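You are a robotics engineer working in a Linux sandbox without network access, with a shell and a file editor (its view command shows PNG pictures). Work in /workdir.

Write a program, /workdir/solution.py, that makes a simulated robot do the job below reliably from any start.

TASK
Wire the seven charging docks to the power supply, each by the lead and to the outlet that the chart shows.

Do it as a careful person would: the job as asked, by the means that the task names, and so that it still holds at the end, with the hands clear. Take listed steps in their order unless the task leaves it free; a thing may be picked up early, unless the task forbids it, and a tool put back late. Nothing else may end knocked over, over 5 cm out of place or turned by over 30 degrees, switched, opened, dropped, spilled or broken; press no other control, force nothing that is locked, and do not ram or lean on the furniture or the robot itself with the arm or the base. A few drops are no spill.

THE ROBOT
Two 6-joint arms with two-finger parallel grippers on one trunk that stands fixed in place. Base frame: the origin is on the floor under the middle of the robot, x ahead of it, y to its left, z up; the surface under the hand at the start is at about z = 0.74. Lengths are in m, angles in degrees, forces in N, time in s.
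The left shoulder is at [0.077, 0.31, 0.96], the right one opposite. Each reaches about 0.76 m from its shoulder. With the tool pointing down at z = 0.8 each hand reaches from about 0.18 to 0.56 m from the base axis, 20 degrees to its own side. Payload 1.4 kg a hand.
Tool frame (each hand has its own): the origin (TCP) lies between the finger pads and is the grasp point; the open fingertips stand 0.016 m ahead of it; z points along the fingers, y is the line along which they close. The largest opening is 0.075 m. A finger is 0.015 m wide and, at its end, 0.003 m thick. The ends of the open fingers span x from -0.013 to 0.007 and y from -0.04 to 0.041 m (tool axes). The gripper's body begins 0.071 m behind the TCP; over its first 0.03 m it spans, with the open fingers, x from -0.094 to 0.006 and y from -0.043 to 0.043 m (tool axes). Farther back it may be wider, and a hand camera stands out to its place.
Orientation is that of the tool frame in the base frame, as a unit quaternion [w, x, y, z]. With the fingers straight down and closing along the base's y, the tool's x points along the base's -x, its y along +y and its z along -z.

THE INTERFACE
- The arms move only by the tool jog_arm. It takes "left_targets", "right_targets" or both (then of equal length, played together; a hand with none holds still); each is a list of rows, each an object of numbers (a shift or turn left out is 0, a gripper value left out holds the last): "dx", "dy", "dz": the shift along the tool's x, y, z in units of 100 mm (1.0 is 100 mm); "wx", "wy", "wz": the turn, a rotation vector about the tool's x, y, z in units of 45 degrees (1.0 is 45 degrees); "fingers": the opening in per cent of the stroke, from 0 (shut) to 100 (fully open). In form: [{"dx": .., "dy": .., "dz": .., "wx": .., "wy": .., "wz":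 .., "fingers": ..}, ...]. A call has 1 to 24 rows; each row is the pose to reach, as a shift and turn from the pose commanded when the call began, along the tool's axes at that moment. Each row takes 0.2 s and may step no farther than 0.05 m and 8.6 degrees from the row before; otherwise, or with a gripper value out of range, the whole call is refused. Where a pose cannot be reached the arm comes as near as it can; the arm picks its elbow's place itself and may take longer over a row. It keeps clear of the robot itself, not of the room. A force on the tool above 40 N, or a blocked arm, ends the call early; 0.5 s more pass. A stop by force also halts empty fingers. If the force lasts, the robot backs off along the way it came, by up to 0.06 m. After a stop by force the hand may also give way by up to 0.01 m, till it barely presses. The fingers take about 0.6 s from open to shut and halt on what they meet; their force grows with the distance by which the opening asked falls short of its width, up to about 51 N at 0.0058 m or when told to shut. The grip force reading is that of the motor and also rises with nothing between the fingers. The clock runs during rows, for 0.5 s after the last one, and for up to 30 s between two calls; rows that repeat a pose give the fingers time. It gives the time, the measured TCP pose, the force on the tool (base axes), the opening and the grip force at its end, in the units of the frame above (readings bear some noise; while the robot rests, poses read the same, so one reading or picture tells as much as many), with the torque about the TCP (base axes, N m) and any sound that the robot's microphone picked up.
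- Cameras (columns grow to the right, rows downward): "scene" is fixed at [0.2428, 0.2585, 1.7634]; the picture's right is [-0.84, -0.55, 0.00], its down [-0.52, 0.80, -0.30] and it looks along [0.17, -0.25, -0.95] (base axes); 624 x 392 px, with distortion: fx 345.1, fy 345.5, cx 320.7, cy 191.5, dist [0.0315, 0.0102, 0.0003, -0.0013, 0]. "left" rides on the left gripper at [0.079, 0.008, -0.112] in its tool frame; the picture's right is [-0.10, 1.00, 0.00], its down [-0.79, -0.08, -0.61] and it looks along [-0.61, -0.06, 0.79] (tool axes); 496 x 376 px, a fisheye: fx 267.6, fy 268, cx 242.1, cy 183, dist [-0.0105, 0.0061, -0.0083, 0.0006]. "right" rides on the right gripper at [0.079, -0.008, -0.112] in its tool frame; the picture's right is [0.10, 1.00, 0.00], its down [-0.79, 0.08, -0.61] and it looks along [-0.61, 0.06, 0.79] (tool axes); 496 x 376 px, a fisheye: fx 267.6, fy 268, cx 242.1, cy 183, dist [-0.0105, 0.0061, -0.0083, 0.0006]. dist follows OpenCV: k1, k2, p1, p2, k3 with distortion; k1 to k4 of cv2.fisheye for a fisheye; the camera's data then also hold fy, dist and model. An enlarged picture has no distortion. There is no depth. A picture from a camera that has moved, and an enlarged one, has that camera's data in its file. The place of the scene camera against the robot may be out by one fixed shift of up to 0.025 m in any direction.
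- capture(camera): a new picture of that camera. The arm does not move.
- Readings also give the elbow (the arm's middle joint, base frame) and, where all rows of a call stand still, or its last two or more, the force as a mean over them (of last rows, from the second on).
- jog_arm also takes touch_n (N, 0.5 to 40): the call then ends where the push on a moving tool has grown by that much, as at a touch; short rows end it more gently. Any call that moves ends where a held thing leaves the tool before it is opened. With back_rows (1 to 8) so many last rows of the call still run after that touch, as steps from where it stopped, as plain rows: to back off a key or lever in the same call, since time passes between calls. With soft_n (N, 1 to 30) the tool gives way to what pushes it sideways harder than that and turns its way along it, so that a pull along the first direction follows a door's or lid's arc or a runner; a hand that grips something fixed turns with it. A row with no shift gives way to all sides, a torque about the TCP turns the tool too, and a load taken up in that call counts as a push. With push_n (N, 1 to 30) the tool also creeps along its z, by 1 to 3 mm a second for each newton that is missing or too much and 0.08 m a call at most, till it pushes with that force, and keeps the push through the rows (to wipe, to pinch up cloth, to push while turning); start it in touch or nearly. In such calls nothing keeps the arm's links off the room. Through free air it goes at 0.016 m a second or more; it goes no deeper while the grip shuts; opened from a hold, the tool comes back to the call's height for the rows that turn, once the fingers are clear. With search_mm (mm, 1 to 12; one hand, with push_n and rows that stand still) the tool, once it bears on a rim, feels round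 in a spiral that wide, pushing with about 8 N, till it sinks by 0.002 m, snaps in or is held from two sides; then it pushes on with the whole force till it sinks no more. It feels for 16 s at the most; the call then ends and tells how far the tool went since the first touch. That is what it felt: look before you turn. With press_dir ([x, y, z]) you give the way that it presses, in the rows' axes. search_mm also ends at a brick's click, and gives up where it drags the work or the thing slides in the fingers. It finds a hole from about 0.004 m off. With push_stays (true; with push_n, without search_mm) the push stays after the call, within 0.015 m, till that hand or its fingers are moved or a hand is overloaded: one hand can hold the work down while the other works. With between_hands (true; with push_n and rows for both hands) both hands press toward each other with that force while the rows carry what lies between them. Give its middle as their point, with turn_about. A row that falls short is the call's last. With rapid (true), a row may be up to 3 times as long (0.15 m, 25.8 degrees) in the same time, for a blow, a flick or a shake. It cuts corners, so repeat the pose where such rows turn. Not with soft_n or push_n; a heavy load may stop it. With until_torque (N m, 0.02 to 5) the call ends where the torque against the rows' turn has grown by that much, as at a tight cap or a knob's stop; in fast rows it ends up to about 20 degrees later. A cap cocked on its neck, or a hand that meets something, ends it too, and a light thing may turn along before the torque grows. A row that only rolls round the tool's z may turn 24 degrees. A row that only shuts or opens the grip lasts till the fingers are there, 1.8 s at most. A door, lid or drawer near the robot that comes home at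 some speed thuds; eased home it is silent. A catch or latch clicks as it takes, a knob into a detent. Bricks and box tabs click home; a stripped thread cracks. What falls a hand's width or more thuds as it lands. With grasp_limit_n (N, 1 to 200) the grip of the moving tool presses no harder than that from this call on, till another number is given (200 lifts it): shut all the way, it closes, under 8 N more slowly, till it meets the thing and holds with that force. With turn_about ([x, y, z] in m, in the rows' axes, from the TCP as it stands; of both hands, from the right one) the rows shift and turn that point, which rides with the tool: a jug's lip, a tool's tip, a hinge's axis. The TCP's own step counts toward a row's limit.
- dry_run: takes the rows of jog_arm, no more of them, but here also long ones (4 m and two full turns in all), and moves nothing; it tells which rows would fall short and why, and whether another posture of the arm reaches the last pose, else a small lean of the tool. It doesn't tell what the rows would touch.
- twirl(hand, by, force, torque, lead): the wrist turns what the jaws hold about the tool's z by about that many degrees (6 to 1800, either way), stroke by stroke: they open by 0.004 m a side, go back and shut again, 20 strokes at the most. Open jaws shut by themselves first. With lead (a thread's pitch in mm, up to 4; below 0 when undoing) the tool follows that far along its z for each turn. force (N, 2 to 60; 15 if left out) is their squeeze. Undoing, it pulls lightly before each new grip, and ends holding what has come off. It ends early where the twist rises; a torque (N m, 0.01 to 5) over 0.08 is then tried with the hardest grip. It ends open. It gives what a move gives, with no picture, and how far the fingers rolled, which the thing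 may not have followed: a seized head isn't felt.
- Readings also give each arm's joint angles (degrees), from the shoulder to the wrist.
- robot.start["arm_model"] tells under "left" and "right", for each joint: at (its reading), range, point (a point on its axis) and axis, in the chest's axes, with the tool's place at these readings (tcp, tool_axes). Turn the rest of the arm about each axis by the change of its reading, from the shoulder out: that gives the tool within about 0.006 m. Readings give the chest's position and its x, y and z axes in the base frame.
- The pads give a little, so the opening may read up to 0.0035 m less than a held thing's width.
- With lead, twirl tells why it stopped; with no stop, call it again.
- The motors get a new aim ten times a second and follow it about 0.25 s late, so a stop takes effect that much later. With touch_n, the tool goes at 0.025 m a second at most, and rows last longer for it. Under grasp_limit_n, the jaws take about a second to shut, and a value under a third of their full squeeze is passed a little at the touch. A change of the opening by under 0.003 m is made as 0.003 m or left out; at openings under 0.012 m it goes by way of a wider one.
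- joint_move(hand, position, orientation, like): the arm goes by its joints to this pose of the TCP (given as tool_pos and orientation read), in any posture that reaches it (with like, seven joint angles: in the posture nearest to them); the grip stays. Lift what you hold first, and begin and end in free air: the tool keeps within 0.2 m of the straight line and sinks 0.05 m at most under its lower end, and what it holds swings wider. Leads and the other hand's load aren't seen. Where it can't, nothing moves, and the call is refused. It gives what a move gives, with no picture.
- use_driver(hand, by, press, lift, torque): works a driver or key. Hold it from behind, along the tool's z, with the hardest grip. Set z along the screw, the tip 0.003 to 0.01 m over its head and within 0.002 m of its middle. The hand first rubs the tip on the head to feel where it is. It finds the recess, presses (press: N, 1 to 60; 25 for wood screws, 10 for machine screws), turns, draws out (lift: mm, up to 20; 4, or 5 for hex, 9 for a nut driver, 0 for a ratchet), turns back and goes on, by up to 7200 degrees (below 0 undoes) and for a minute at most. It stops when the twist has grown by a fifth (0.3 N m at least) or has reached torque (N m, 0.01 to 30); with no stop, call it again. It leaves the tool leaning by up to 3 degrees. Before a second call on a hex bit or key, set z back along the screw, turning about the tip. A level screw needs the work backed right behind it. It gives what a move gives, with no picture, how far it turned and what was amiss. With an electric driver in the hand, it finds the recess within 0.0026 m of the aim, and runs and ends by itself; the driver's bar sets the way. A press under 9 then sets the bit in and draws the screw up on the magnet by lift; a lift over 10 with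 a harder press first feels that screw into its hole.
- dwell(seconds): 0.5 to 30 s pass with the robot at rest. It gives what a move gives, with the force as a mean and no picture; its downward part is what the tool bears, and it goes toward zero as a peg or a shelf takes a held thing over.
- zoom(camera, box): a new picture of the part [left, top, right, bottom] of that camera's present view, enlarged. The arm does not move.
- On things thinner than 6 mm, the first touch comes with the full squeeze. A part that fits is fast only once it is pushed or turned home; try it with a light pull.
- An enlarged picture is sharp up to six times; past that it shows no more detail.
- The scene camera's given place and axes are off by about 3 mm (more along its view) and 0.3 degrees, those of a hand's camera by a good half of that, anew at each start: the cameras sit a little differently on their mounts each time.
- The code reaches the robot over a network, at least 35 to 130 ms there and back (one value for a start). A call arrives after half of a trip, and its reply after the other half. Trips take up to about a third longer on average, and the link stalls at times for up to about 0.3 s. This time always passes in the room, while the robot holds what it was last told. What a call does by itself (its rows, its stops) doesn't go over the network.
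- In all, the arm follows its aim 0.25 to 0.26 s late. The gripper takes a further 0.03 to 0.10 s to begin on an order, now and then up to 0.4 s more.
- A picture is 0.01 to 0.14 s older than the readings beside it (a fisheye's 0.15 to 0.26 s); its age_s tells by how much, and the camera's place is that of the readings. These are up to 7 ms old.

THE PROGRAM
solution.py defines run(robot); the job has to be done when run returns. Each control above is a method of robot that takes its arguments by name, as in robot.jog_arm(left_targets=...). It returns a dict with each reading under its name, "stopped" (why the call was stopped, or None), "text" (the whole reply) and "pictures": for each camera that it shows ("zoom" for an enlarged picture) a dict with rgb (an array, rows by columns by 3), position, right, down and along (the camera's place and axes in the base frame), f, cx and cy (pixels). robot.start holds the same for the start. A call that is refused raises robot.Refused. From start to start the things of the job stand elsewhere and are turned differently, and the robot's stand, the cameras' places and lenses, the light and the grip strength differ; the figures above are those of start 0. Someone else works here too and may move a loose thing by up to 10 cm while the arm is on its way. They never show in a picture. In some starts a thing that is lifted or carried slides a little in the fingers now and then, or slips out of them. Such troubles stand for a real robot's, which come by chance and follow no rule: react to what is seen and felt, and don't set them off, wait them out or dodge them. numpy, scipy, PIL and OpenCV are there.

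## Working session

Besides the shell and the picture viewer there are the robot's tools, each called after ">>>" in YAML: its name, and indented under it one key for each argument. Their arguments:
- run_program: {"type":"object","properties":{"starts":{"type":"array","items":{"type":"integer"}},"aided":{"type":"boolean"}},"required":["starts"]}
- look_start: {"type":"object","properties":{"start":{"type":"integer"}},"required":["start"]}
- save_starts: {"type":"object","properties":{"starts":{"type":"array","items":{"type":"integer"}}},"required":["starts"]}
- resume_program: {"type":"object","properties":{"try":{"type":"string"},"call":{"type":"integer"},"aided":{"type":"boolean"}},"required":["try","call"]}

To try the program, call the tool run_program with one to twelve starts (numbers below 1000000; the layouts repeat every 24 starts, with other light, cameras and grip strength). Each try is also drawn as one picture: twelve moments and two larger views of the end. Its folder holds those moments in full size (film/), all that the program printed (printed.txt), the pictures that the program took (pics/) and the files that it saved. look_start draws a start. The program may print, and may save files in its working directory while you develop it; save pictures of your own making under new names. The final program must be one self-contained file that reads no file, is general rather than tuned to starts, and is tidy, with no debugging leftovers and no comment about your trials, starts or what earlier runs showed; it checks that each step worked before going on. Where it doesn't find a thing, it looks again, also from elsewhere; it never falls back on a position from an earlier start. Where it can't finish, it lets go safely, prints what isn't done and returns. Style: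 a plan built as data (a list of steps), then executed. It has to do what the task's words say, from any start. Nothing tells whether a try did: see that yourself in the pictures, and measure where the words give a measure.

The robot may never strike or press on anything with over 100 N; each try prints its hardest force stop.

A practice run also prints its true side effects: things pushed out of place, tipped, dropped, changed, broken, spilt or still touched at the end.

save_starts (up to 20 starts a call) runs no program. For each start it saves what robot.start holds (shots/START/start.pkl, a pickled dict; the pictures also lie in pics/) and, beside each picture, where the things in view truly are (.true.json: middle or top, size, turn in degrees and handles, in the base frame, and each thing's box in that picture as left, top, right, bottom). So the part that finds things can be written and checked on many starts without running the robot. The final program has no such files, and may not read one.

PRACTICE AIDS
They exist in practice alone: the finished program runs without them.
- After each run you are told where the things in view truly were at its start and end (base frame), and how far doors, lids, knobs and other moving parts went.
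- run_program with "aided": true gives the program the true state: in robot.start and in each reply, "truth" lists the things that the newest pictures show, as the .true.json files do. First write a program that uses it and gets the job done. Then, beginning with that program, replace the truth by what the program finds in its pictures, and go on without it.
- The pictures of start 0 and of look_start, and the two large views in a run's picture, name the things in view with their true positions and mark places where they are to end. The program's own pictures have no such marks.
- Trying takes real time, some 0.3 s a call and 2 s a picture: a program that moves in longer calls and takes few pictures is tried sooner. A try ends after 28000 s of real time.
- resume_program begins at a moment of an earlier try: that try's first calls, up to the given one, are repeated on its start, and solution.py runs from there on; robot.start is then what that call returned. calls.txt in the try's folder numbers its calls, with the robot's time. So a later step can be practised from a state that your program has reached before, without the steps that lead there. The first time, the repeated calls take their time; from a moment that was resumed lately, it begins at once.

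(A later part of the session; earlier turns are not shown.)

```bash
cd /workdir; cat src/c_plugs.py src/d_arm.py
```

```text
# -------------------------------------------------------------------------- seeing the plugs

# A plug's frame lies in the middle of its body, with x toward the barrel.
RADIUS, HALF = 7.5 * MM, 14.55 * MM
TIP = np.array([24 * MM, 0, 0])
HUES = {"red": 0, "orange": 23, "yellow": 50, "green": 138, "blue": 220, "purple": 275}
COLOURS = tuple(colour for _, colour, _ in CHART)


def plug_pose(x, y, z, heading, pitch=0.0):
    return pose(turn([0, 0, heading]) @ turn([0, -pitch, 0]), [x, y, z])


def heading_of(T):
    return np.arctan2(T[1, 0], T[0, 0])


def pitch_of(T):
    return np.arcsin(np.clip(T[2, 0], -1, 1))


def table_brightness(view, light, plain):
    """How bright the bare table would be at each pixel."""
    step = 6
    rows, columns = np.mgrid[:light.shape[0]:step, :light.shape[1]:step]
    pixels = np.stack([columns, rows], axis=-1)
    spots = view.on_plane(pixels, 2, TABLE)
    bare = plain[::step, ::step] & (view.rays(pixels)[..., 2] < -0.1) & ~on_station(spots)
    values = light[::step, ::step]
    if bare.sum() < 50:
        return np.full_like(light, np.median(light))
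    ground = np.full_like(values, np.percentile(values[bare], 65))
    for blur, low, high in ((14, 0.55, 1.35), (8, 0.75, 1.2), (6, 0.85, 1.12)):
        weight = (bare & (values > low * ground) & (values < high * ground)).astype(np.float32)
        total, count = (cv2.GaussianBlur(image, (0, 0), blur) for image in (values * weight, weight))
        ground = (total + 0.02 * ground) / (count + 0.02)
    return cv2.resize(ground, light.shape[::-1])


def colour_layers(view):
    """For each lead, an image that falls off at the lead's edge, and a mask of its colour."""
    if not hasattr(view, "layers"):
        rgb = cv2.GaussianBlur(view.rgb, (0, 0), 0.8)
        top = rgb.max(axis=2)
        plain = (top - rgb.min(axis=2) < 0.3 * top) & (top > 60)
        cast = np.median(rgb[plain], axis=0) if plain.sum() > 500 else np.ones(3)
        rgb = (rgb * cast.mean() / cast).astype(np.float32)
        hue, saturation, value = cv2.split(cv2.cvtColor(rgb, cv2.COLOR_RGB2HSV))
        off = np.abs((hue - np.array(list(HUES.values()))[:, None, None] + 180) % 360 - 180)
        chroma = saturation * value
        vivid = (saturation > 0.3) & (chroma > 15)
        view.layers = {}
        for k, colour in enumerate(HUES):
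            own = (off.argmin(axis=0) == k) & (off[k] < 35)
            softened = cv2.GaussianBlur(own.astype(np.float32), (0, 0), 0.7)
            view.layers[colour] = (chroma * np.minimum(1, 2 * softened), own & vivid)
        light = rgb.min(axis=2)
        ground = table_brightness(view, light, saturation < 0.2)
        view.layers["white"] = (light, (light > 1.14 * ground + 2) & (saturation < 0.2))
    return view.layers


def outline(view, plug):
    """Points on the outline of a plug's body, in the plug's frame, with their picture normals."""
    eye = apply(np.linalg.inv(plug), view.camera[:3, 3])
    facing = np.arctan2(eye[2], eye[1])
    spread = np.arccos(min(1.0, RADIUS / np.hypot(eye[1], eye[2])))
    points, tangents = [], []
    for angle in (facing - spread, facing + spread):
        for x in np.linspace(-HALF + 2 * MM, HALF - 2 * MM, 14):
            points.append([x, RADIUS * np.cos(angle), RADIUS * np.sin(angle)])
            tangents.append([1, 0, 0])
    for end in (-1, 1):
        far_rim = end * eye[0] > HALF
        middle, span = (facing + np.pi, np.pi - spread) if far_rim else (facing, spread)
        rim = RADIUS - 0.15 * MM
        for angle in middle + span * np.linspace(-0.85, 0.85, 16):
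            points.append([end * (HALF - 0.5 * MM), rim * np.cos(angle), rim * np.sin(angle)])
            tangents.append([0, -np.sin(angle), np.cos(angle)])
    points, tangents = np.array(points), np.array(tangents)
    pixels = view.project(apply(plug, points))
    along = unit(view.project(apply(plug, points + 0.1 * MM * tangents)) - pixels)
    normals = np.c_[along[:, 1], -along[:, 0]]
    outward = np.sum(normals * (pixels - view.project(plug[:3, 3])), axis=1)
    normals *= np.sign(outward)[:, None]

    # Where the strain relief leaves the body there is no edge to see.
    root, tail = view.project(apply(plug, [[-HALF, 0, 0], [-HALF - 25 * MM, 0, 0]]))
    share = np.clip((pixels - root) @ (tail - root) / np.sum((tail - root) ** 2), 0, 1)
    gap = np.linalg.norm(pixels - root - share[:, None] * (tail - root), axis=1)
    free = gap > 4.2 * MM * view.focal / view.local(plug[:3, 3])[2]
    return points[free], normals[free]


def fit_plug(view, colour, prior, slack, reach=4 * MM):
    """Fits a plug's outline to the picture's edges, within slack (plug axes) of the prior.

    Returns the pose and the share of the outline that lies on an edge.
    """
    layer, plug, slack = colour_layers(view)[colour][0], prior, np.asarray(slack)
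    step, agreement = np.zeros(6), 0.0

    def moved(step):
        return prior @ pose(turn(step[3:]), step[:3])

    for window in reach * np.array([1, 0.7, 0.45, 0.3, 0.2]) + 0.4 * MM:
        points, normals = outline(view, plug)
        pixels, scale = view.project(apply(plug, points)), view.focal / view.local(plug[:3, 3])[2]
        if not (scale > 0 and view.inside(pixels, 2).mean() > 0.7):
            return prior, 0.0
        offsets = np.arange(-np.ceil(window * scale) - 2, np.ceil(window * scale) + 2.1, 0.5)
        profile = sample(layer, pixels[:, None] + normals[:, None] * offsets[:, None])
        fall = -ndimage.gaussian_filter1d(profile, max(1.5, 0.25 * MM * scale), axis=1, order=1)
        favoured = fall * np.exp(-0.5 * (offsets / (window * scale)) ** 2)
        each, at = np.arange(len(points)), 1 + favoured[:, 1:-1].argmax(axis=1)
        strength = fall[each, at]
        edge = offsets[at] + 0.5 * peak_offset(fall[each, at - 1], strength, fall[each, at + 1])
        trust = np.clip(strength / max(0.5 * np.percentile(strength, 75), 1.0), 0, 1)
        trust *= view.inside(pixels, 2)
        found = pixels + normals * edge[:, None]

        def misses(step):
            return np.sum((view.project(apply(moved(step), points)) - found) * normals, axis=1)

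        noise = max(0.5, 0.15 * window * scale)
        for _ in range(4):
            miss = misses(step)
            slope = np.array([misses(step + 1e-5 * e) - miss for e in np.eye(6)]).T / 1e-5
            weight = trust ** 2 / noise ** 2 / (1 + (miss / noise) ** 2) / 4
            normal = slope.T @ (slope * weight[:, None]) + np.diag(slack ** -2.0)
            step = step - np.linalg.solve(normal, slope.T @ (weight * miss) + step / slack ** 2)
        plug = moved(step)
        agreement = np.mean((np.abs(misses(step)) < max(1.0, 0.4 * MM * scale)) & (trust > 0.4))
    return plug, agreement


def likeness(view, mask, plugs):
    """How well each of several plug poses explains a colour mask: about 1 at best."""
    plugs = np.asarray(plugs)
    axis, middle = plugs[:, None, :3, 0], plugs[:, None, :3, 3]
    sight = unit(middle - view.camera[:3, 3])
    across = unit(np.cross(axis, sight))
    overhang = RADIUS * np.abs(np.sum(axis * sight, -1)) / np.linalg.norm(np.cross(axis, sight), axis=-1)

    def share(xs, ys, beyond=0):
        x, y = (grid.ravel() * MM for grid in np.meshgrid(xs, ys))
        x = x + beyond * overhang
        return sample(mask, view.project(middle + axis * x[..., None] + across * y[:, None])).mean(axis=1)

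    body = share([-12, -6, 0, 6, 12], [-5, 0, 5])
    flanks = share([-10, -3, 3, 10], [-10, 10])
    nose = share([17, 21], [-3, 0, 3], 1)
    tail = share([-17, -20, -23], [0], -1)
    shoulders = share([-18, -22], [-6.5, 6.5], -1)
    return 0.8 * body + 0.2 * tail - 0.6 * flanks - 0.4 * nose - 0.3 * shoulders


def find_plugs(view, colour, area):
    """The plugs of one colour that lie in an area (x0, x1, y0, y1): (pose, agreement) each."""
    level = TABLE + RADIUS
    xs, ys = np.arange(area[0], area[1], MM), np.arange(area[2], area[3], MM)
    ground = np.stack(np.broadcast_arrays(xs[:, None], ys, level), axis=-1)
    pixels = view.project(ground)
    mask = colour_layers(view)[colour][1].astype(np.float32)
    flat = (sample(mask, pixels) > 0.5) & view.inside(pixels)
    depth = cv2.GaussianBlur(ndimage.distance_transform_edt(flat).astype(np.float32), (0, 0), 1.5)
    peaks = (depth == ndimage.maximum_filter(depth, size=11)) & (depth > 3.3) & (depth < 14)
    slack = np.r_[10 * MM, 10 * MM, 2.5 * MM, 1e-6, 6 * DEG, 20 * DEG]
    plugs = []
    for x, y, _ in ground[peaks][np.argsort(-depth[peaks])][:8]:
        if any(np.hypot(*(plug[:2, 3] - (x, y))) < 12 * MM for plug, _ in plugs):
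            continue
        trials = np.array([shifted(plug, plug[:3, 0] * along + plug[:3, 1] * aside)
                           for plug in (plug_pose(x, y, level, h * DEG) for h in range(0, 360, 10))
                           for along in np.arange(-12, 13, 3) * MM for aside in (-2 * MM, 0, 2 * MM)])
        scores = likeness(view, mask, trials)
        if scores.max() > 0.5:
            plug, agreement = fit_plug(view, colour, trials[scores.argmax()], slack, 3 * MM)
            if agreement > 0.5 and all(np.linalg.norm(plug[:3, 3] - p[:3, 3]) > 11 * MM for p, _ in plugs):
                plugs.append((plug, agreement))
    return plugs


# ----------------------------------------------------------------------------------- the arms

JOINTS = [0, 1, 3, 4, 5, 6]  # the readings hold a third joint that does not exist
STIFFNESS = np.array([80, 80, 80, 10, 10, 10])  # of the joints, in N m per radian
SHOULDER_AND_ELBOW, WRIST = [0, 1, 2], [3, 4]
STROKE = 75 * MM
STAND = (0.17, 0.9)  # front and top of the robot's own stand, with a margin, in the base frame


def hand_points():
    """Points on the outside of the nearly shut fingers, the gripper's body and the camera."""
    slices = np.array(((16, -6, 6, 14), (5, -15, 6, 16), (-10, -28, 6, 19), (-30, -45, 6, 28),
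                       (-55, -66, 6, 40), (-71, -94, 6, 45), (-101, -94, 6, 50)))
    slices = np.vstack([slices, (slices[1:] + slices[:-1]) / 2, (-88, 60, 95, 30), (-125, 60, 110, 30)])
    return np.array([(x, side * half, z) for z, front, back, half in slices
                     for x in np.linspace(front, back, 4) for side in np.linspace(-1, 1, 5)]) * MM


HAND = hand_points()


class Arm:
    """One arm with its camera. It moves to true poses in the station frame.

    The true pose is base @ chain(joints + offsets), with the base, the joints' offsets and the
    camera's mount learned from every picture that shows the station.
    """

    def __init__(self, robot, name):
        self.robot, self.name = robot, name
        self.side = 1 if name == "left" else -1
        start = robot.start
        model = start["arm_model"][name]
        chest = pose(squared_up(np.array(start["chest axes"]).T), start["chest position"])
        self.zero = np.array(model["at"])[JOINTS] * DEG
        self.limits = np.array(model["range"])[JOINTS].T * DEG
        self.pivots = apply(chest, np.array(model["point"])[JOINTS])
        self.axes = unit(np.array(model["axis"])[JOINTS] @ chest[:3, :3].T)
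        self.home = chest @ pose(squared_up(np.array(model["tool_axes"]).T), model["tcp"])
        self.errors = np.zeros(18)
        self.sightings = []
        self.friction = np.array([0.42, 1.15, 1.0, 0.92, 0.62, 0.55]) * DEG
        self.bias = np.zeros(6)  # how far the command leads a joint in the middle of its friction
        self.strain = 0.0  # how far a load has bent the wrist in the last move
        self.command = None  # the commanded pose, where it is known
        self.partner = self
        self.sounds = ""
        self.read(start)
        self.lens = start["pictures"][name]
        self.mount = np.linalg.inv(self.chain(self.joints)[0]) @ camera_pose(self.lens)

    # Kinematics.

    def chain(self, joints):
        """The tool's pose in the base frame at these joint angles, and its Jacobian."""
        T, axes, pivots = np.eye(4), [], []
        for axis, pivot, angle in zip(self.axes, self.pivots, joints - self.zero):
            axes.append(T[:3, :3] @ axis)
            pivots.append(apply(T, pivot))
            R = turn(axis * angle)
            T = T @ pose(R, pivot - R @ pivot)
        T = T @ self.home
        return T, np.vstack([np.cross(axes, T[:3, 3] - np.array(pivots)).T, np.transpose(axes)])

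    def solve(self, T, joints):
        """The joint angles for a pose in the base frame, and whether they reach it."""
        for _ in range(30):
            reached, jacobian = self.chain(joints)
            error = difference(T, reached)
            if np.abs(error).max() < 1e-5:
                return joints, True
            step = np.linalg.solve(jacobian.T @ jacobian + 1e-5 * np.eye(6), jacobian.T @ error)
            joints = np.clip(joints + step * min(1, 0.5 / np.abs(step).max()), *self.limits)
        return joints, False

    def true_poses(self, joints, errors):
        """The true poses of the tool and of the camera."""
        tool = pose(turn(errors[3:6]), errors[:3]) @ self.chain(joints + errors[6:12])[0]
        return tool, tool @ pose(turn(errors[15:]), errors[12:15]) @ self.mount

    @property
    def base(self):
        return pose(turn(self.errors[3:6]), self.errors[:3])

    @property
    def tool(self):
        return self.true_poses(self.joints, self.errors)[0]

    @property
    def camera(self):
        return self.true_poses(self.joints, self.errors)[1]

    def joints_for(self, T, near=None):
        offsets = self.errors[6:12]
        near = self.joints if near is None else near
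        joints, reached = self.solve(np.linalg.inv(self.base) @ T, near + offsets)
        return joints - offsets, reached

    def slope(self, joints, point):
        """How a point of the tool moves in the station frame with each joint."""
        T, jacobian = self.chain(joints + self.errors[6:12])
        return self.base[:3, :3] @ (jacobian[:3] + np.cross(jacobian[3:].T, T[:3, :3] @ point).T)

    def reaches(self, T):
        """Whether a true pose leaves room to the joints' limits and to the robot itself."""
        joints, reached = self.joints_for(T, np.array([0, 35, 100, 25, 90, 0]) * DEG)
        low, high = self.limits + np.array([[3, 72, 26, 3, 3, 3], [-3, -3, -14, -2, -3, -3]]) * DEG
        x, _, z = apply(self.chain(joints)[0], HAND).T
        return bool(reached and np.all((low < joints) & (joints < high)) and np.all((x > STAND[0]) | (z > STAND[1])))

    # Readings and calibration.

    def read(self, reply):
        w, x, y, z = reply[f"{self.name}_orientation"]
        T = pose(Rotation.from_quat([x, y, z, w]).as_matrix(), reply[f"{self.name}_tool_pos"])
        self.angles = reply[f"{self.name}_joint angles"]
        self.joints = self.solve(T, np.array(self.angles)[JOINTS] * DEG)[0]
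        self.width = reply[f"{self.name}_width"]
        self.sounds += str(reply.get("heard", ""))

    def learn(self, camera, information):
        """Takes in one more true camera pose, measured at the present joint angles."""
        floor = np.diag(np.r_[[0.4 * MM] * 3, [0.13 * DEG] * 3] ** 2)
        spread = np.linalg.inv(information + np.diag([1e2] * 3 + [1e1] * 3)) + floor
        self.sightings.append((self.joints, camera, np.linalg.cholesky(np.linalg.inv(spread)).T))
        scale = np.r_[[1.0] * 3, 1 * DEG, 1 * DEG, 20 * DEG, 0.2 * DEG, [0.8 * DEG] * 2,
                      [3 * DEG] * 3, [1.5 * MM] * 3, [0.2 * DEG] * 3]

        def misfit(errors):
            return np.array([weight @ difference(seen, self.true_poses(joints, errors)[1])
                             for joints, seen, weight in self.sightings])

        for _ in range(3 if len(self.sightings) < 4 else 1):
            miss = misfit(self.errors)
            slope = np.array([(misfit(self.errors + 1e-6 * e) - miss).ravel() for e in np.eye(18)]).T / 1e-6
            size = np.linalg.norm(miss, axis=1)
            weight = np.repeat(1 / (1 + (size / (8 + 2 * np.median(size))) ** 2), 6)
            if len(self.sightings) < 8:
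                weight[:] = 1
            normal = slope.T @ (slope * weight[:, None]) + np.diag(scale ** -2)
            pull = slope.T @ (weight * miss.ravel()) + self.errors / scale ** 2
            self.errors = self.errors - np.linalg.solve(normal, pull)

    def look(self, points=None, box=None):
        """An enlarged picture round these points of the station frame, or of this box."""
        if box is None:
            local = apply(np.linalg.inv(self.camera), points)
            radial = np.maximum(np.hypot(local[:, 0], local[:, 1]), 1e-9)
            bent = np.arctan2(radial, local[:, 2]) / radial * self.lens["f"]
            pixels = local[:, :2] * bent[:, None] + (self.lens["cx"], self.lens["cy"])
            size = np.array(self.lens["rgb"].shape[1::-1])
            low, high = (np.clip(corner, 0, size) for corner in (pixels.min(axis=0), pixels.max(axis=0)))
            half = np.maximum((high - low) / 2, 40)
            middle = np.clip((low + high) / 2, half, size - half)
            box = np.r_[middle - half, middle + half]
        picture = self.robot.zoom(camera=self.name, box=[int(round(side)) for side in box])["pictures"]["zoom"]
        self.joints = self.solve(camera_pose(picture) @ np.linalg.inv(self.mount), self.joints)[0]
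        return View(picture, self.camera)

    # Motion.

    def settle(self):
        """Commands the pose that the arm is in. Returns whether the robot took that."""
        self.command = self.chain(self.joints)[0]
        x, y, z, w = Rotation.from_matrix(self.command[:3, :3]).as_quat().tolist()
        try:
            self.read(self.robot.joint_move(hand=self.name, position=self.command[:3, 3].tolist(),
                                            orientation=[w, x, y, z], like=list(self.angles)))
        except self.robot.Refused as refusal:
            say("settle refused", refusal)
            return False
        return True

    def jog(self, rows):
        """Plays rows. Returns whether they ran to the end; a stop resets both arms' commands."""
        reply = self.robot.jog_arm(**{f"{self.name}_targets": rows})
        self.read(reply)
        if reply["stopped"] or "out of reach" in reply["text"]:
            say("  stop:", reply["stopped"] or reply["text"][reply["text"].find("out of reach"):][:150])
            self.command = self.partner.command = None
            self.partner.read(reply)
            return False
        return True

    def send(self, commands, opening=None):
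        """Plays commanded poses (base frame). Returns whether they ran to the end."""
        known = self.command is not None or self.settle()
        steps, last = [], self.command
        for T in commands:
            gap = difference(T, last)
            count = int(max(np.linalg.norm(gap[:3]) / 0.045, np.linalg.norm(gap[3:]) / (8 * DEG))) + 1
            steps += [nudged(last, gap * (k + 1) / count) for k in range(count)]
            last = T
        for first in range(0, len(steps), 24):
            rows = []
            for T in steps[first:first + 24]:
                local = np.linalg.inv(self.command) @ T
                values = np.r_[local[:3, 3] / 0.1, turn_vector(local[:3, :3]) / (45 * DEG)]
                rows.append(dict(zip(("dx", "dy", "dz", "wx", "wy", "wz"), values.tolist())))
                if opening is not None:
                    rows[-1]["fingers"] = 100 * opening / STROKE
            self.command = T
            if not self.jog(rows):
                return False
        if not known:
            self.command = None
        return True

    def track(self, path, free=True, opening=None):
        """Follows a path of joint angles, leading each joint by the lag that its friction causes."""
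        commands, last, way = [], self.joints, np.zeros(6)
        for joints in path:
            moving = np.abs(joints - last) > 0.04 * DEG
            way = np.where(moving, np.sign(joints - last), way)
            last = np.where(moving, joints, last)
            commands.append(self.chain(np.clip(joints + self.bias + way * self.friction, *self.limits))[0])
        if not self.send(commands, opening):
            return False
        short = (path[-1] - self.joints) * np.abs(way)
        self.strain = np.abs(self.bias + short)[WRIST].max()
        if free:
            self.bias = np.clip(self.bias + 0.6 * np.clip(short, -1.5 * DEG, 1.5 * DEG), -4 * DEG, 4 * DEG)
            self.friction = np.clip(self.friction + 0.1 * way * np.clip(short, -0.4 * DEG, 0.25 * DEG),
                                    0.2 * DEG, 1.6 * DEG)
        return True

    def move(self, *targets, pace=30 * MM, **options):
        """Goes along straight lines through true poses, pace metres a row, and ends gently."""
        marks, lengths, last = [self.joints], [0.0], self.tool
        for target in targets:
            gap = difference(target, last)
            rows = max(np.linalg.norm(gap[:3]) / pace, np.linalg.norm(gap[3:]) / (6.5 * DEG))
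            count = int(rows) + 2
            for k in range(count):
                joints, reached = self.joints_for(nudged(last, gap * (k + 1) / count), marks[-1])
                lengths.append(lengths[-1] + max(rows / count, np.abs(joints - marks[-1]).max() / (8 * DEG), 1e-6))
                marks.append(joints)
            last = target
        if not reached:
            raise Trouble(f"the {self.name} arm does not reach there")
        steady = np.linspace(0, lengths[-1], int(lengths[-1]) + 2)[1:]
        stops = np.r_[steady[:-1], steady[-1] - np.array([0.5, 0.2, 0.05, 0]) * steady[0]]
        path = np.array([np.interp(stops, lengths, column) for column in np.transpose(marks)]).T
        if not self.track(path, **options):
            raise Trouble(f"the {self.name} arm was stopped on its way")

    def joints_toward(self, point, goal, which, axes):
        """Joint angles that bring a point of the tool to goal along some axes, by some joints."""
        joints = self.joints.copy()
        for _ in range(3):
            error = goal - apply(self.true_poses(joints, self.errors)[0], point)
            joints[which] += np.linalg.lstsq(axes @ self.slope(joints, point)[:, which], axes @ error, rcond=None)[0]
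        return joints

    def creep(self, point, goal, free=True):
        """Takes a point of the tool a short way to goal with the wrist held still."""
        step = self.joints_toward(point, goal, SHOULDER_AND_ELBOW, np.eye(3)) - self.joints
        step[np.abs(step) < 0.06 * DEG] = 0
        self.track([self.joints + step * share for share in (0.1, 0.35, 0.65, 0.9, 1)], free)

    def trim(self, point, goal, axes, tolerance=0.6 * MM):
        """Brings a point of the tool to goal along two axes by the wrist, which moves finely."""
        for _ in range(5):
            if np.abs(axes @ (goal - apply(self.tool, point))).max() < tolerance:
                break
            step = np.clip(self.joints_toward(point, goal, WRIST, axes) - self.joints, -3 * DEG, 3 * DEG)
            step[np.abs(step) < 0.1 * DEG] = 0
            self.track([self.joints + step] * 2)

    def press(self, target, point, forces):
        """Holds a true pose while a point of the tool pushes along x with these forces in turn.

        Each joint is led by just the angle that its spring needs, so the tool does not tip.
        """
        joints = self.joints_for(target)[0]
        lead = self.slope(joints, point)[0] / STIFFNESS
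        self.send([self.chain(joints + self.bias + lead * force)[0] for force in forces])

    def relax(self):
        """Takes all push off the joints."""
        self.bias = np.clip(self.bias, -0.3 * DEG, 0.3 * DEG)
        if self.command is not None or not self.settle():
            self.send([self.chain(self.joints)[0]] * 2)

    def grip(self, opening):
        self.jog([{"fingers": 100 * opening / STROKE}] * 2)
```

```bash
cd /workdir; cat src/e_cell.py src/f_hand.py
```

```text
# ------------------------------------------------------------------- getting to know the place

TILT = 30 * DEG
UP = np.array([0, 0, 1.0])
WIDE = (95, 20, 395, 320)  # a part of the hand camera's picture round the fingers
# The supply, the docks on their riser and the devices in them: front, half width, top.
BLOCKS = np.array([(0, 152, 20), (70, 325, 40), (75, 305, 70), (108, 300, 160)]) * MM


def box_round(middle, reach):
    return np.asarray(middle) + np.array(list(np.ndindex(2, 2, 2))) * 2 * np.asarray(reach) - reach


def clearance(tool, plugged=()):
    """How far the hand stays from the station and the plugs in these sockets; below 0 if it hits."""
    x, y, z = apply(tool, HAND).T[:, :, None]
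    gaps = [np.maximum.reduce([BLOCKS[:, 0] - x, np.abs(y) - BLOCKS[:, 1], z - BLOCKS[:, 2]]).min()]
    for socket in plugged:
        face, side, level = SOCKETS[socket]
        gaps.append(np.maximum(face - 2 * HALF - x, np.hypot(y - side, z - level) - RADIUS).min())
    return min(gaps)


def take_bearings(arm, view):
    """Places a view by the sockets it shows and teaches the arm. Returns whether that worked."""
    prior = view.camera
    if len(arm.sightings) < 5:
        result = recognise_station(view)
    else:
        holes, result = find_holes(view), None
        slack = np.r_[[2 * MM] * 3, [0.6 * DEG] * 3]
        for tolerance in (0.025, 0.008, 0.003):
            which, pixels = pair_up(view, holes, tolerance * view.focal)
            result = fit_camera(view, HOLES[which], pixels, prior, slack) if len(which) >= 2 else None
    if result is None:
        view.camera = prior
        return False
    if len(arm.sightings) == 0:
        arm.errors[:3] = view.camera[:3, 3] - prior[:3, 3]
    arm.learn(view.camera, result[1])
    return True


def park(arm):
    """Lifts a hand out of the other one's way, beside its own shoulder."""
    rest = arm.base @ tool_pose([0.30, arm.side * 0.36, 1.0], 0)
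    if np.linalg.norm(arm.tool[:3, 3] - rest[:3, 3]) > 30 * MM:
        lifted = shifted(arm.tool, UP * max(0, rest[2, 3] - 0.1 - arm.tool[2, 3]))
        arm.move(lifted, rest, pace=45 * MM)


def calibrate(arm):
    """Finds the station and looks at it from several postures to learn the arm's errors."""
    for x, y, z in ((0.36, 0.08, 0.92), (0.36, -0.03, 0.92), (0.33, 0.2, 0.92), (0.3, 0.08, 0.95)):
        arm.move(arm.base @ tool_pose([x, arm.side * y, z], 25 * DEG), pace=45 * MM)
        if take_bearings(arm, arm.look(box=WIDE)):
            break
    else:
        raise Trouble(f"the {arm.name} hand does not find the power supply")
    for x, y, z, tilt, heading in ((-90, 0, 110, 35, -15), (-70, 60, 80, 20, 10), (-80, 150, 90, 35, -15),
                                   (-90, 200, 130, 20, -35), (-130, 120, 150, 10, 0), (-70, 90, 90, 35, 0),
                                   (-60, 20, 80, 30, 0)):
        target = tool_pose(np.array([x, arm.side * y, z]) * MM, tilt * DEG, arm.side * heading * DEG)
        if arm.reaches(target):
            arm.move(target, pace=40 * MM)
            take_bearings(arm, arm.look(box=WIDE))
    if len(arm.sightings) < 5:
        raise Trouble(f"the {arm.name} hand sees too little of the station")


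# ------------------------------------------------------------------------- handling one plug

OPENING = 22 * MM
GRIPPED = (12 * MM, 14.4 * MM)  # the opening that is read with a plug's body alone in the fingers
CARRY = 80 * MM  # the height at which a plug clears the station's sockets and the other leads
AT_REST = np.r_[4 * MM, 4 * MM, 1.5 * MM, 1e-6, 3 * DEG, 3 * DEG]  # slack of a plug seen before
IN_HAND = np.r_[4 * MM, 2 * MM, 1.5 * MM, 1e-6, 6 * DEG, 2 * DEG]  # slack of a held plug


def holding(tilt=TILT, behind=4 * MM, shallower=0.0, reverse=False):
    """The pose of a held plug in the tool frame, with the fingertips behind its middle."""
    plug = plug_pose(behind + 16 * MM * np.sin(tilt), 0, -12 * MM - shallower, np.pi * reverse)
    return np.linalg.inv(tool_pose([0, 0, 0], tilt)) @ plug


def seated(socket, short=0.0):
    """The pose of a plug in a socket, or this far short of it."""
    return pose(position=SOCKETS[socket] - [HALF + short, 0, 0])


def tool_for(plug, hold):
    return plug @ np.linalg.inv(hold)


def share_taken(view, colours, plug, xs, ys, z):
    """The share of a level patch (in mm, in a plug's frame) where leads of these colours show."""
    mask = np.any([colour_layers(view)[colour][1] for colour in colours], axis=0).astype(np.float32)
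    patch = np.stack(np.broadcast_arrays(np.asarray(xs)[:, None], ys, z), axis=-1) * MM
    return sample(mask, view.project(apply(plug, patch))).mean()


def covered(view, colour, plug):
    """The share of a plug's back that other leads lie over."""
    others = [other for other in COLOURS if other != colour]
    return share_taken(view, others, plug, np.arange(-12, 14), np.arange(-5, 6), 6)


def grasp(arm, colour, plug, hold, sight=UP):
    """Comes down on a plug and closes on it. Returns its pose in the hand.

    The plug may lie higher than was thought, along the line of sight on which it was seen.
    """
    arm.move(shifted(tool_for(plug, hold), UP * 75 * MM), shifted(tool_for(plug, hold), UP * 30 * MM), opening=OPENING)
    view = arm.look(box_round(plug[:3, 3] + UP * 5 * MM, [30 * MM, 28 * MM, 17 * MM]))
    fits = [fit_plug(view, colour, shifted(plug, sight / sight[2] * rise * MM), AT_REST, 5 * MM) for rise in (0, 6, 12)]
    say("hover", *[show(p) + " %.2f" % a for p, a in fits])
    plug, agreement = max(fits, key=lambda fit: fit[1] - 0.01 * fit[0][2, 3] / MM)
    if agreement < 0.4:
        raise Trouble(f"the {colour} plug is no longer where it was")
    cradle, middle = hold[:3, 3], plug[:3, 3]
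    arm.move(shifted(tool_for(plug, hold), UP * 12 * MM), pace=10 * MM)
    arm.trim(cradle, middle, plug[:3, :2].T, 1 * MM)
    arm.creep(cradle, middle, free=False)
    say("down", (apply(arm.tool, cradle) - middle) * 1000)
    arm.grip(0)
    if arm.width > GRIPPED[1]:
        say("too wide", arm.width)
        arm.grip(OPENING - 2 * MM)
        arm.creep(cradle, middle + UP * 3.5 * MM, free=False)
        arm.grip(0)
    say("grip", arm.width)
    if arm.width < GRIPPED[0]:
        raise Trouble(f"the fingers missed the {colour} plug")
    slip = (np.linalg.inv(plug) @ arm.tool @ hold)[:3, 3]
    return hold @ pose(position=-slip * [1, 0, 1])


def check_hold(arm, colour, hold, also=()):
    """Measures how the plug sits in the fingers. Returns that and the picture."""
    if arm.width < GRIPPED[0]:
        raise Trouble(f"the {colour} plug slipped out of the fingers")
    view = arm.look(np.vstack([apply(arm.tool @ hold, box_round([0, 0, 0], [20 * MM, 16 * MM, 14 * MM])), *also]))
    plug, agreement = fit_plug(view, colour, arm.tool @ hold, IN_HAND)
    say("held", show(tool_pose([0, 0, 0], TILT) @ np.linalg.inv(arm.tool) @ plug), round(agreement, 2), "expected", show(tool_pose([0, 0, 0], TILT) @ hold), "cover %.2f" % covered(view, colour, plug), "w", arm.width)
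    if agreement < 0.35:
        raise Trouble(f"the {colour} plug sits badly in the fingers")
    return np.linalg.inv(arm.tool) @ plug, view


def carry(arm, colour, hold, goal, height):
    """Takes the held plug over to goal at this height, in stages, feeling for a snagged lead."""
    start, end = (shifted(plug, UP * max(0, height - plug[2, 3])) for plug in (arm.tool @ hold, goal))
    gap = difference(end, start)
    count = int(np.linalg.norm(gap[:3]) / (70 * MM)) + 1
    for plug in [nudged(start, gap * k / count) for k in range(count + 1)] + [goal]:
        before = arm.tool
        if np.linalg.norm(difference(plug, before @ hold)[:3]) > 8 * MM:
            arm.move(tool_for(plug, hold), pace=25 * MM)
            say("  carry", show(arm.tool @ hold), "strain %.1f" % (arm.strain / DEG))
        if arm.width < GRIPPED[0]:
            raise Trouble(f"the {colour} plug slipped out of the fingers")
        if arm.strain > 5 * DEG:
            arm.move(before, free=False)
            raise Trouble(f"the {colour} lead is snagged")


def let_go(arm):
    """Opens the fingers a little and lifts them clear."""
    arm.relax()
    arm.grip(OPENING)
    arm.move(shifted(arm.tool, UP * 25 * MM - arm.tool[:3, 2] * 15 * MM), pace=12 * MM, free=False)
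    withdraw(arm)


def withdraw(arm):
    """Lifts a hand above the leads."""
    rise = UP * (115 * MM - arm.tool[2, 3])
    if rise[2] > 10 * MM:
        spots = [shifted(arm.tool, rise - [back * MM, 0, 0]) for back in (25, 0, 60, 100)]
        arm.move(next(filter(arm.reaches, spots), spots[0]))


def lay_down(arm, colour, hold, spot):
    far = np.linalg.norm(difference(spot, arm.tool @ hold)[:2]) > 80 * MM
    carry(arm, colour, hold, shifted(spot, UP * 12 * MM), 50 * MM if far else 10 * MM)
    arm.creep(hold[:3, 3], spot[:3, 3] + UP * 1 * MM, free=False)
    let_go(arm)


def push(arm, hold, mouth, depth, forces):
    """Pushes the held plug along the socket's axis. Returns how far its tip is from the mouth."""
    tip = apply(hold, TIP)
    arm.press(tool_for(pose(position=mouth - TIP + [depth, 0, 0]), hold), tip, forces)
    say("  push", forces, (apply(arm.tool, tip) - mouth) * 1000, arm.sounds)
    return apply(arm.tool, tip) - mouth


def push_home(arm, hold, mouth):
    """Pushes ever harder while the plug stays on the socket's axis. Returns whether it snapped in."""
    for depth, forces, deepest in ((8 * MM, (4, 4), 16 * MM), (11 * MM, (8, 12, 15, 18, 20, 20), 20 * MM),
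                                   (12 * MM, (12, 18, 23, 26, 26), 22 * MM)):
        off = push(arm, hold, mouth, depth, forces)
        if "snap" in arm.sounds:
            return True
        if off[0] > deepest or np.abs(off[1:]).max() > 4.5 * MM or arm.width < GRIPPED[0]:
            break
    return False


def insert(arm, colour, socket, hold):
    """Lines the held plug up with the socket by sight and pushes it in till it snaps."""
    mouth, across = SOCKETS[socket], np.eye(3)[1:]

    def line_up():
        arm.move(tool_for(seated(socket, 32 * MM), hold), tool_for(seated(socket, 22 * MM), hold), pace=8 * MM)

    carry(arm, colour, hold, seated(socket, 42 * MM), CARRY)
    line_up()
    take_bearings(arm, arm.look(box=WIDE))
    for aside in np.array([(0, 0, 0), (0, 0, -1.5), (0, 0, 1.5), (0, 2, 0), (0, -2, 0), (0, 0, -3)]) * MM:
        hold, view = check_hold(arm, colour, hold, box_round(mouth, [0, 10 * MM, 10 * MM]))
        if np.linalg.norm(difference(arm.tool @ hold, seated(socket))[4:]) > 2.5 * DEG:
            line_up()
            hold, view = check_hold(arm, colour, hold, box_round(mouth, [0, 10 * MM, 10 * MM]))
        pixel = find_socket(view, mouth)
        goal = (mouth if pixel is None else view.on_plane(pixel, 0, mouth[0])) + aside
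        tip = apply(hold, TIP)
        say("socket", pixel is not None, (goal - mouth) * 1000, "tip", (apply(arm.tool, tip) - goal) * 1000, "bias", arm.bias / DEG)
        arm.trim(tip, goal, across, 1.5 * MM)
        arm.creep(tip, goal - [3 * MM, 0, 0])
        arm.trim(tip, goal, across)
        say("near", (apply(arm.tool, tip) - goal) * 1000)
        if np.abs(across @ (apply(arm.tool, tip) - goal)).max() < 2 * MM:
            arm.sounds = ""
            arm.creep(tip, goal + [7 * MM, 0, 0], free=False)
            say("poke", (apply(arm.tool, tip) - goal) * 1000)
            if push_home(arm, hold, goal):
                return
            if push(arm, hold, goal, -10 * MM, (0, 0))[0] > 0 and arm.width > GRIPPED[0]:
                push(arm, hold, goal, 12 * MM, (10, 18, 24, 28, 32, 32))
                return
        line_up()
    raise Trouble(f"the {colour} plug does not go into {socket}")


def free_hand(arm):
    """Lays down whatever a hand holds after a step went wrong, and lifts it."""
    x, _, z = arm.tool[:3, 3]
    if 2 * MM < arm.width < OPENING - 2 * MM and z > 5 * MM:
        back = shifted(arm.tool, [min(0, -80 * MM - x), 0, 0])
        with contextlib.suppress(Trouble):
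            arm.move(back, shifted(back, UP * (TABLE + 24 * MM - z)), pace=15 * MM, free=False)
    with contextlib.suppress(Trouble):
        if arm.width < OPENING - 2 * MM or z < 20 * MM:
            let_go(arm)
        withdraw(arm)
```

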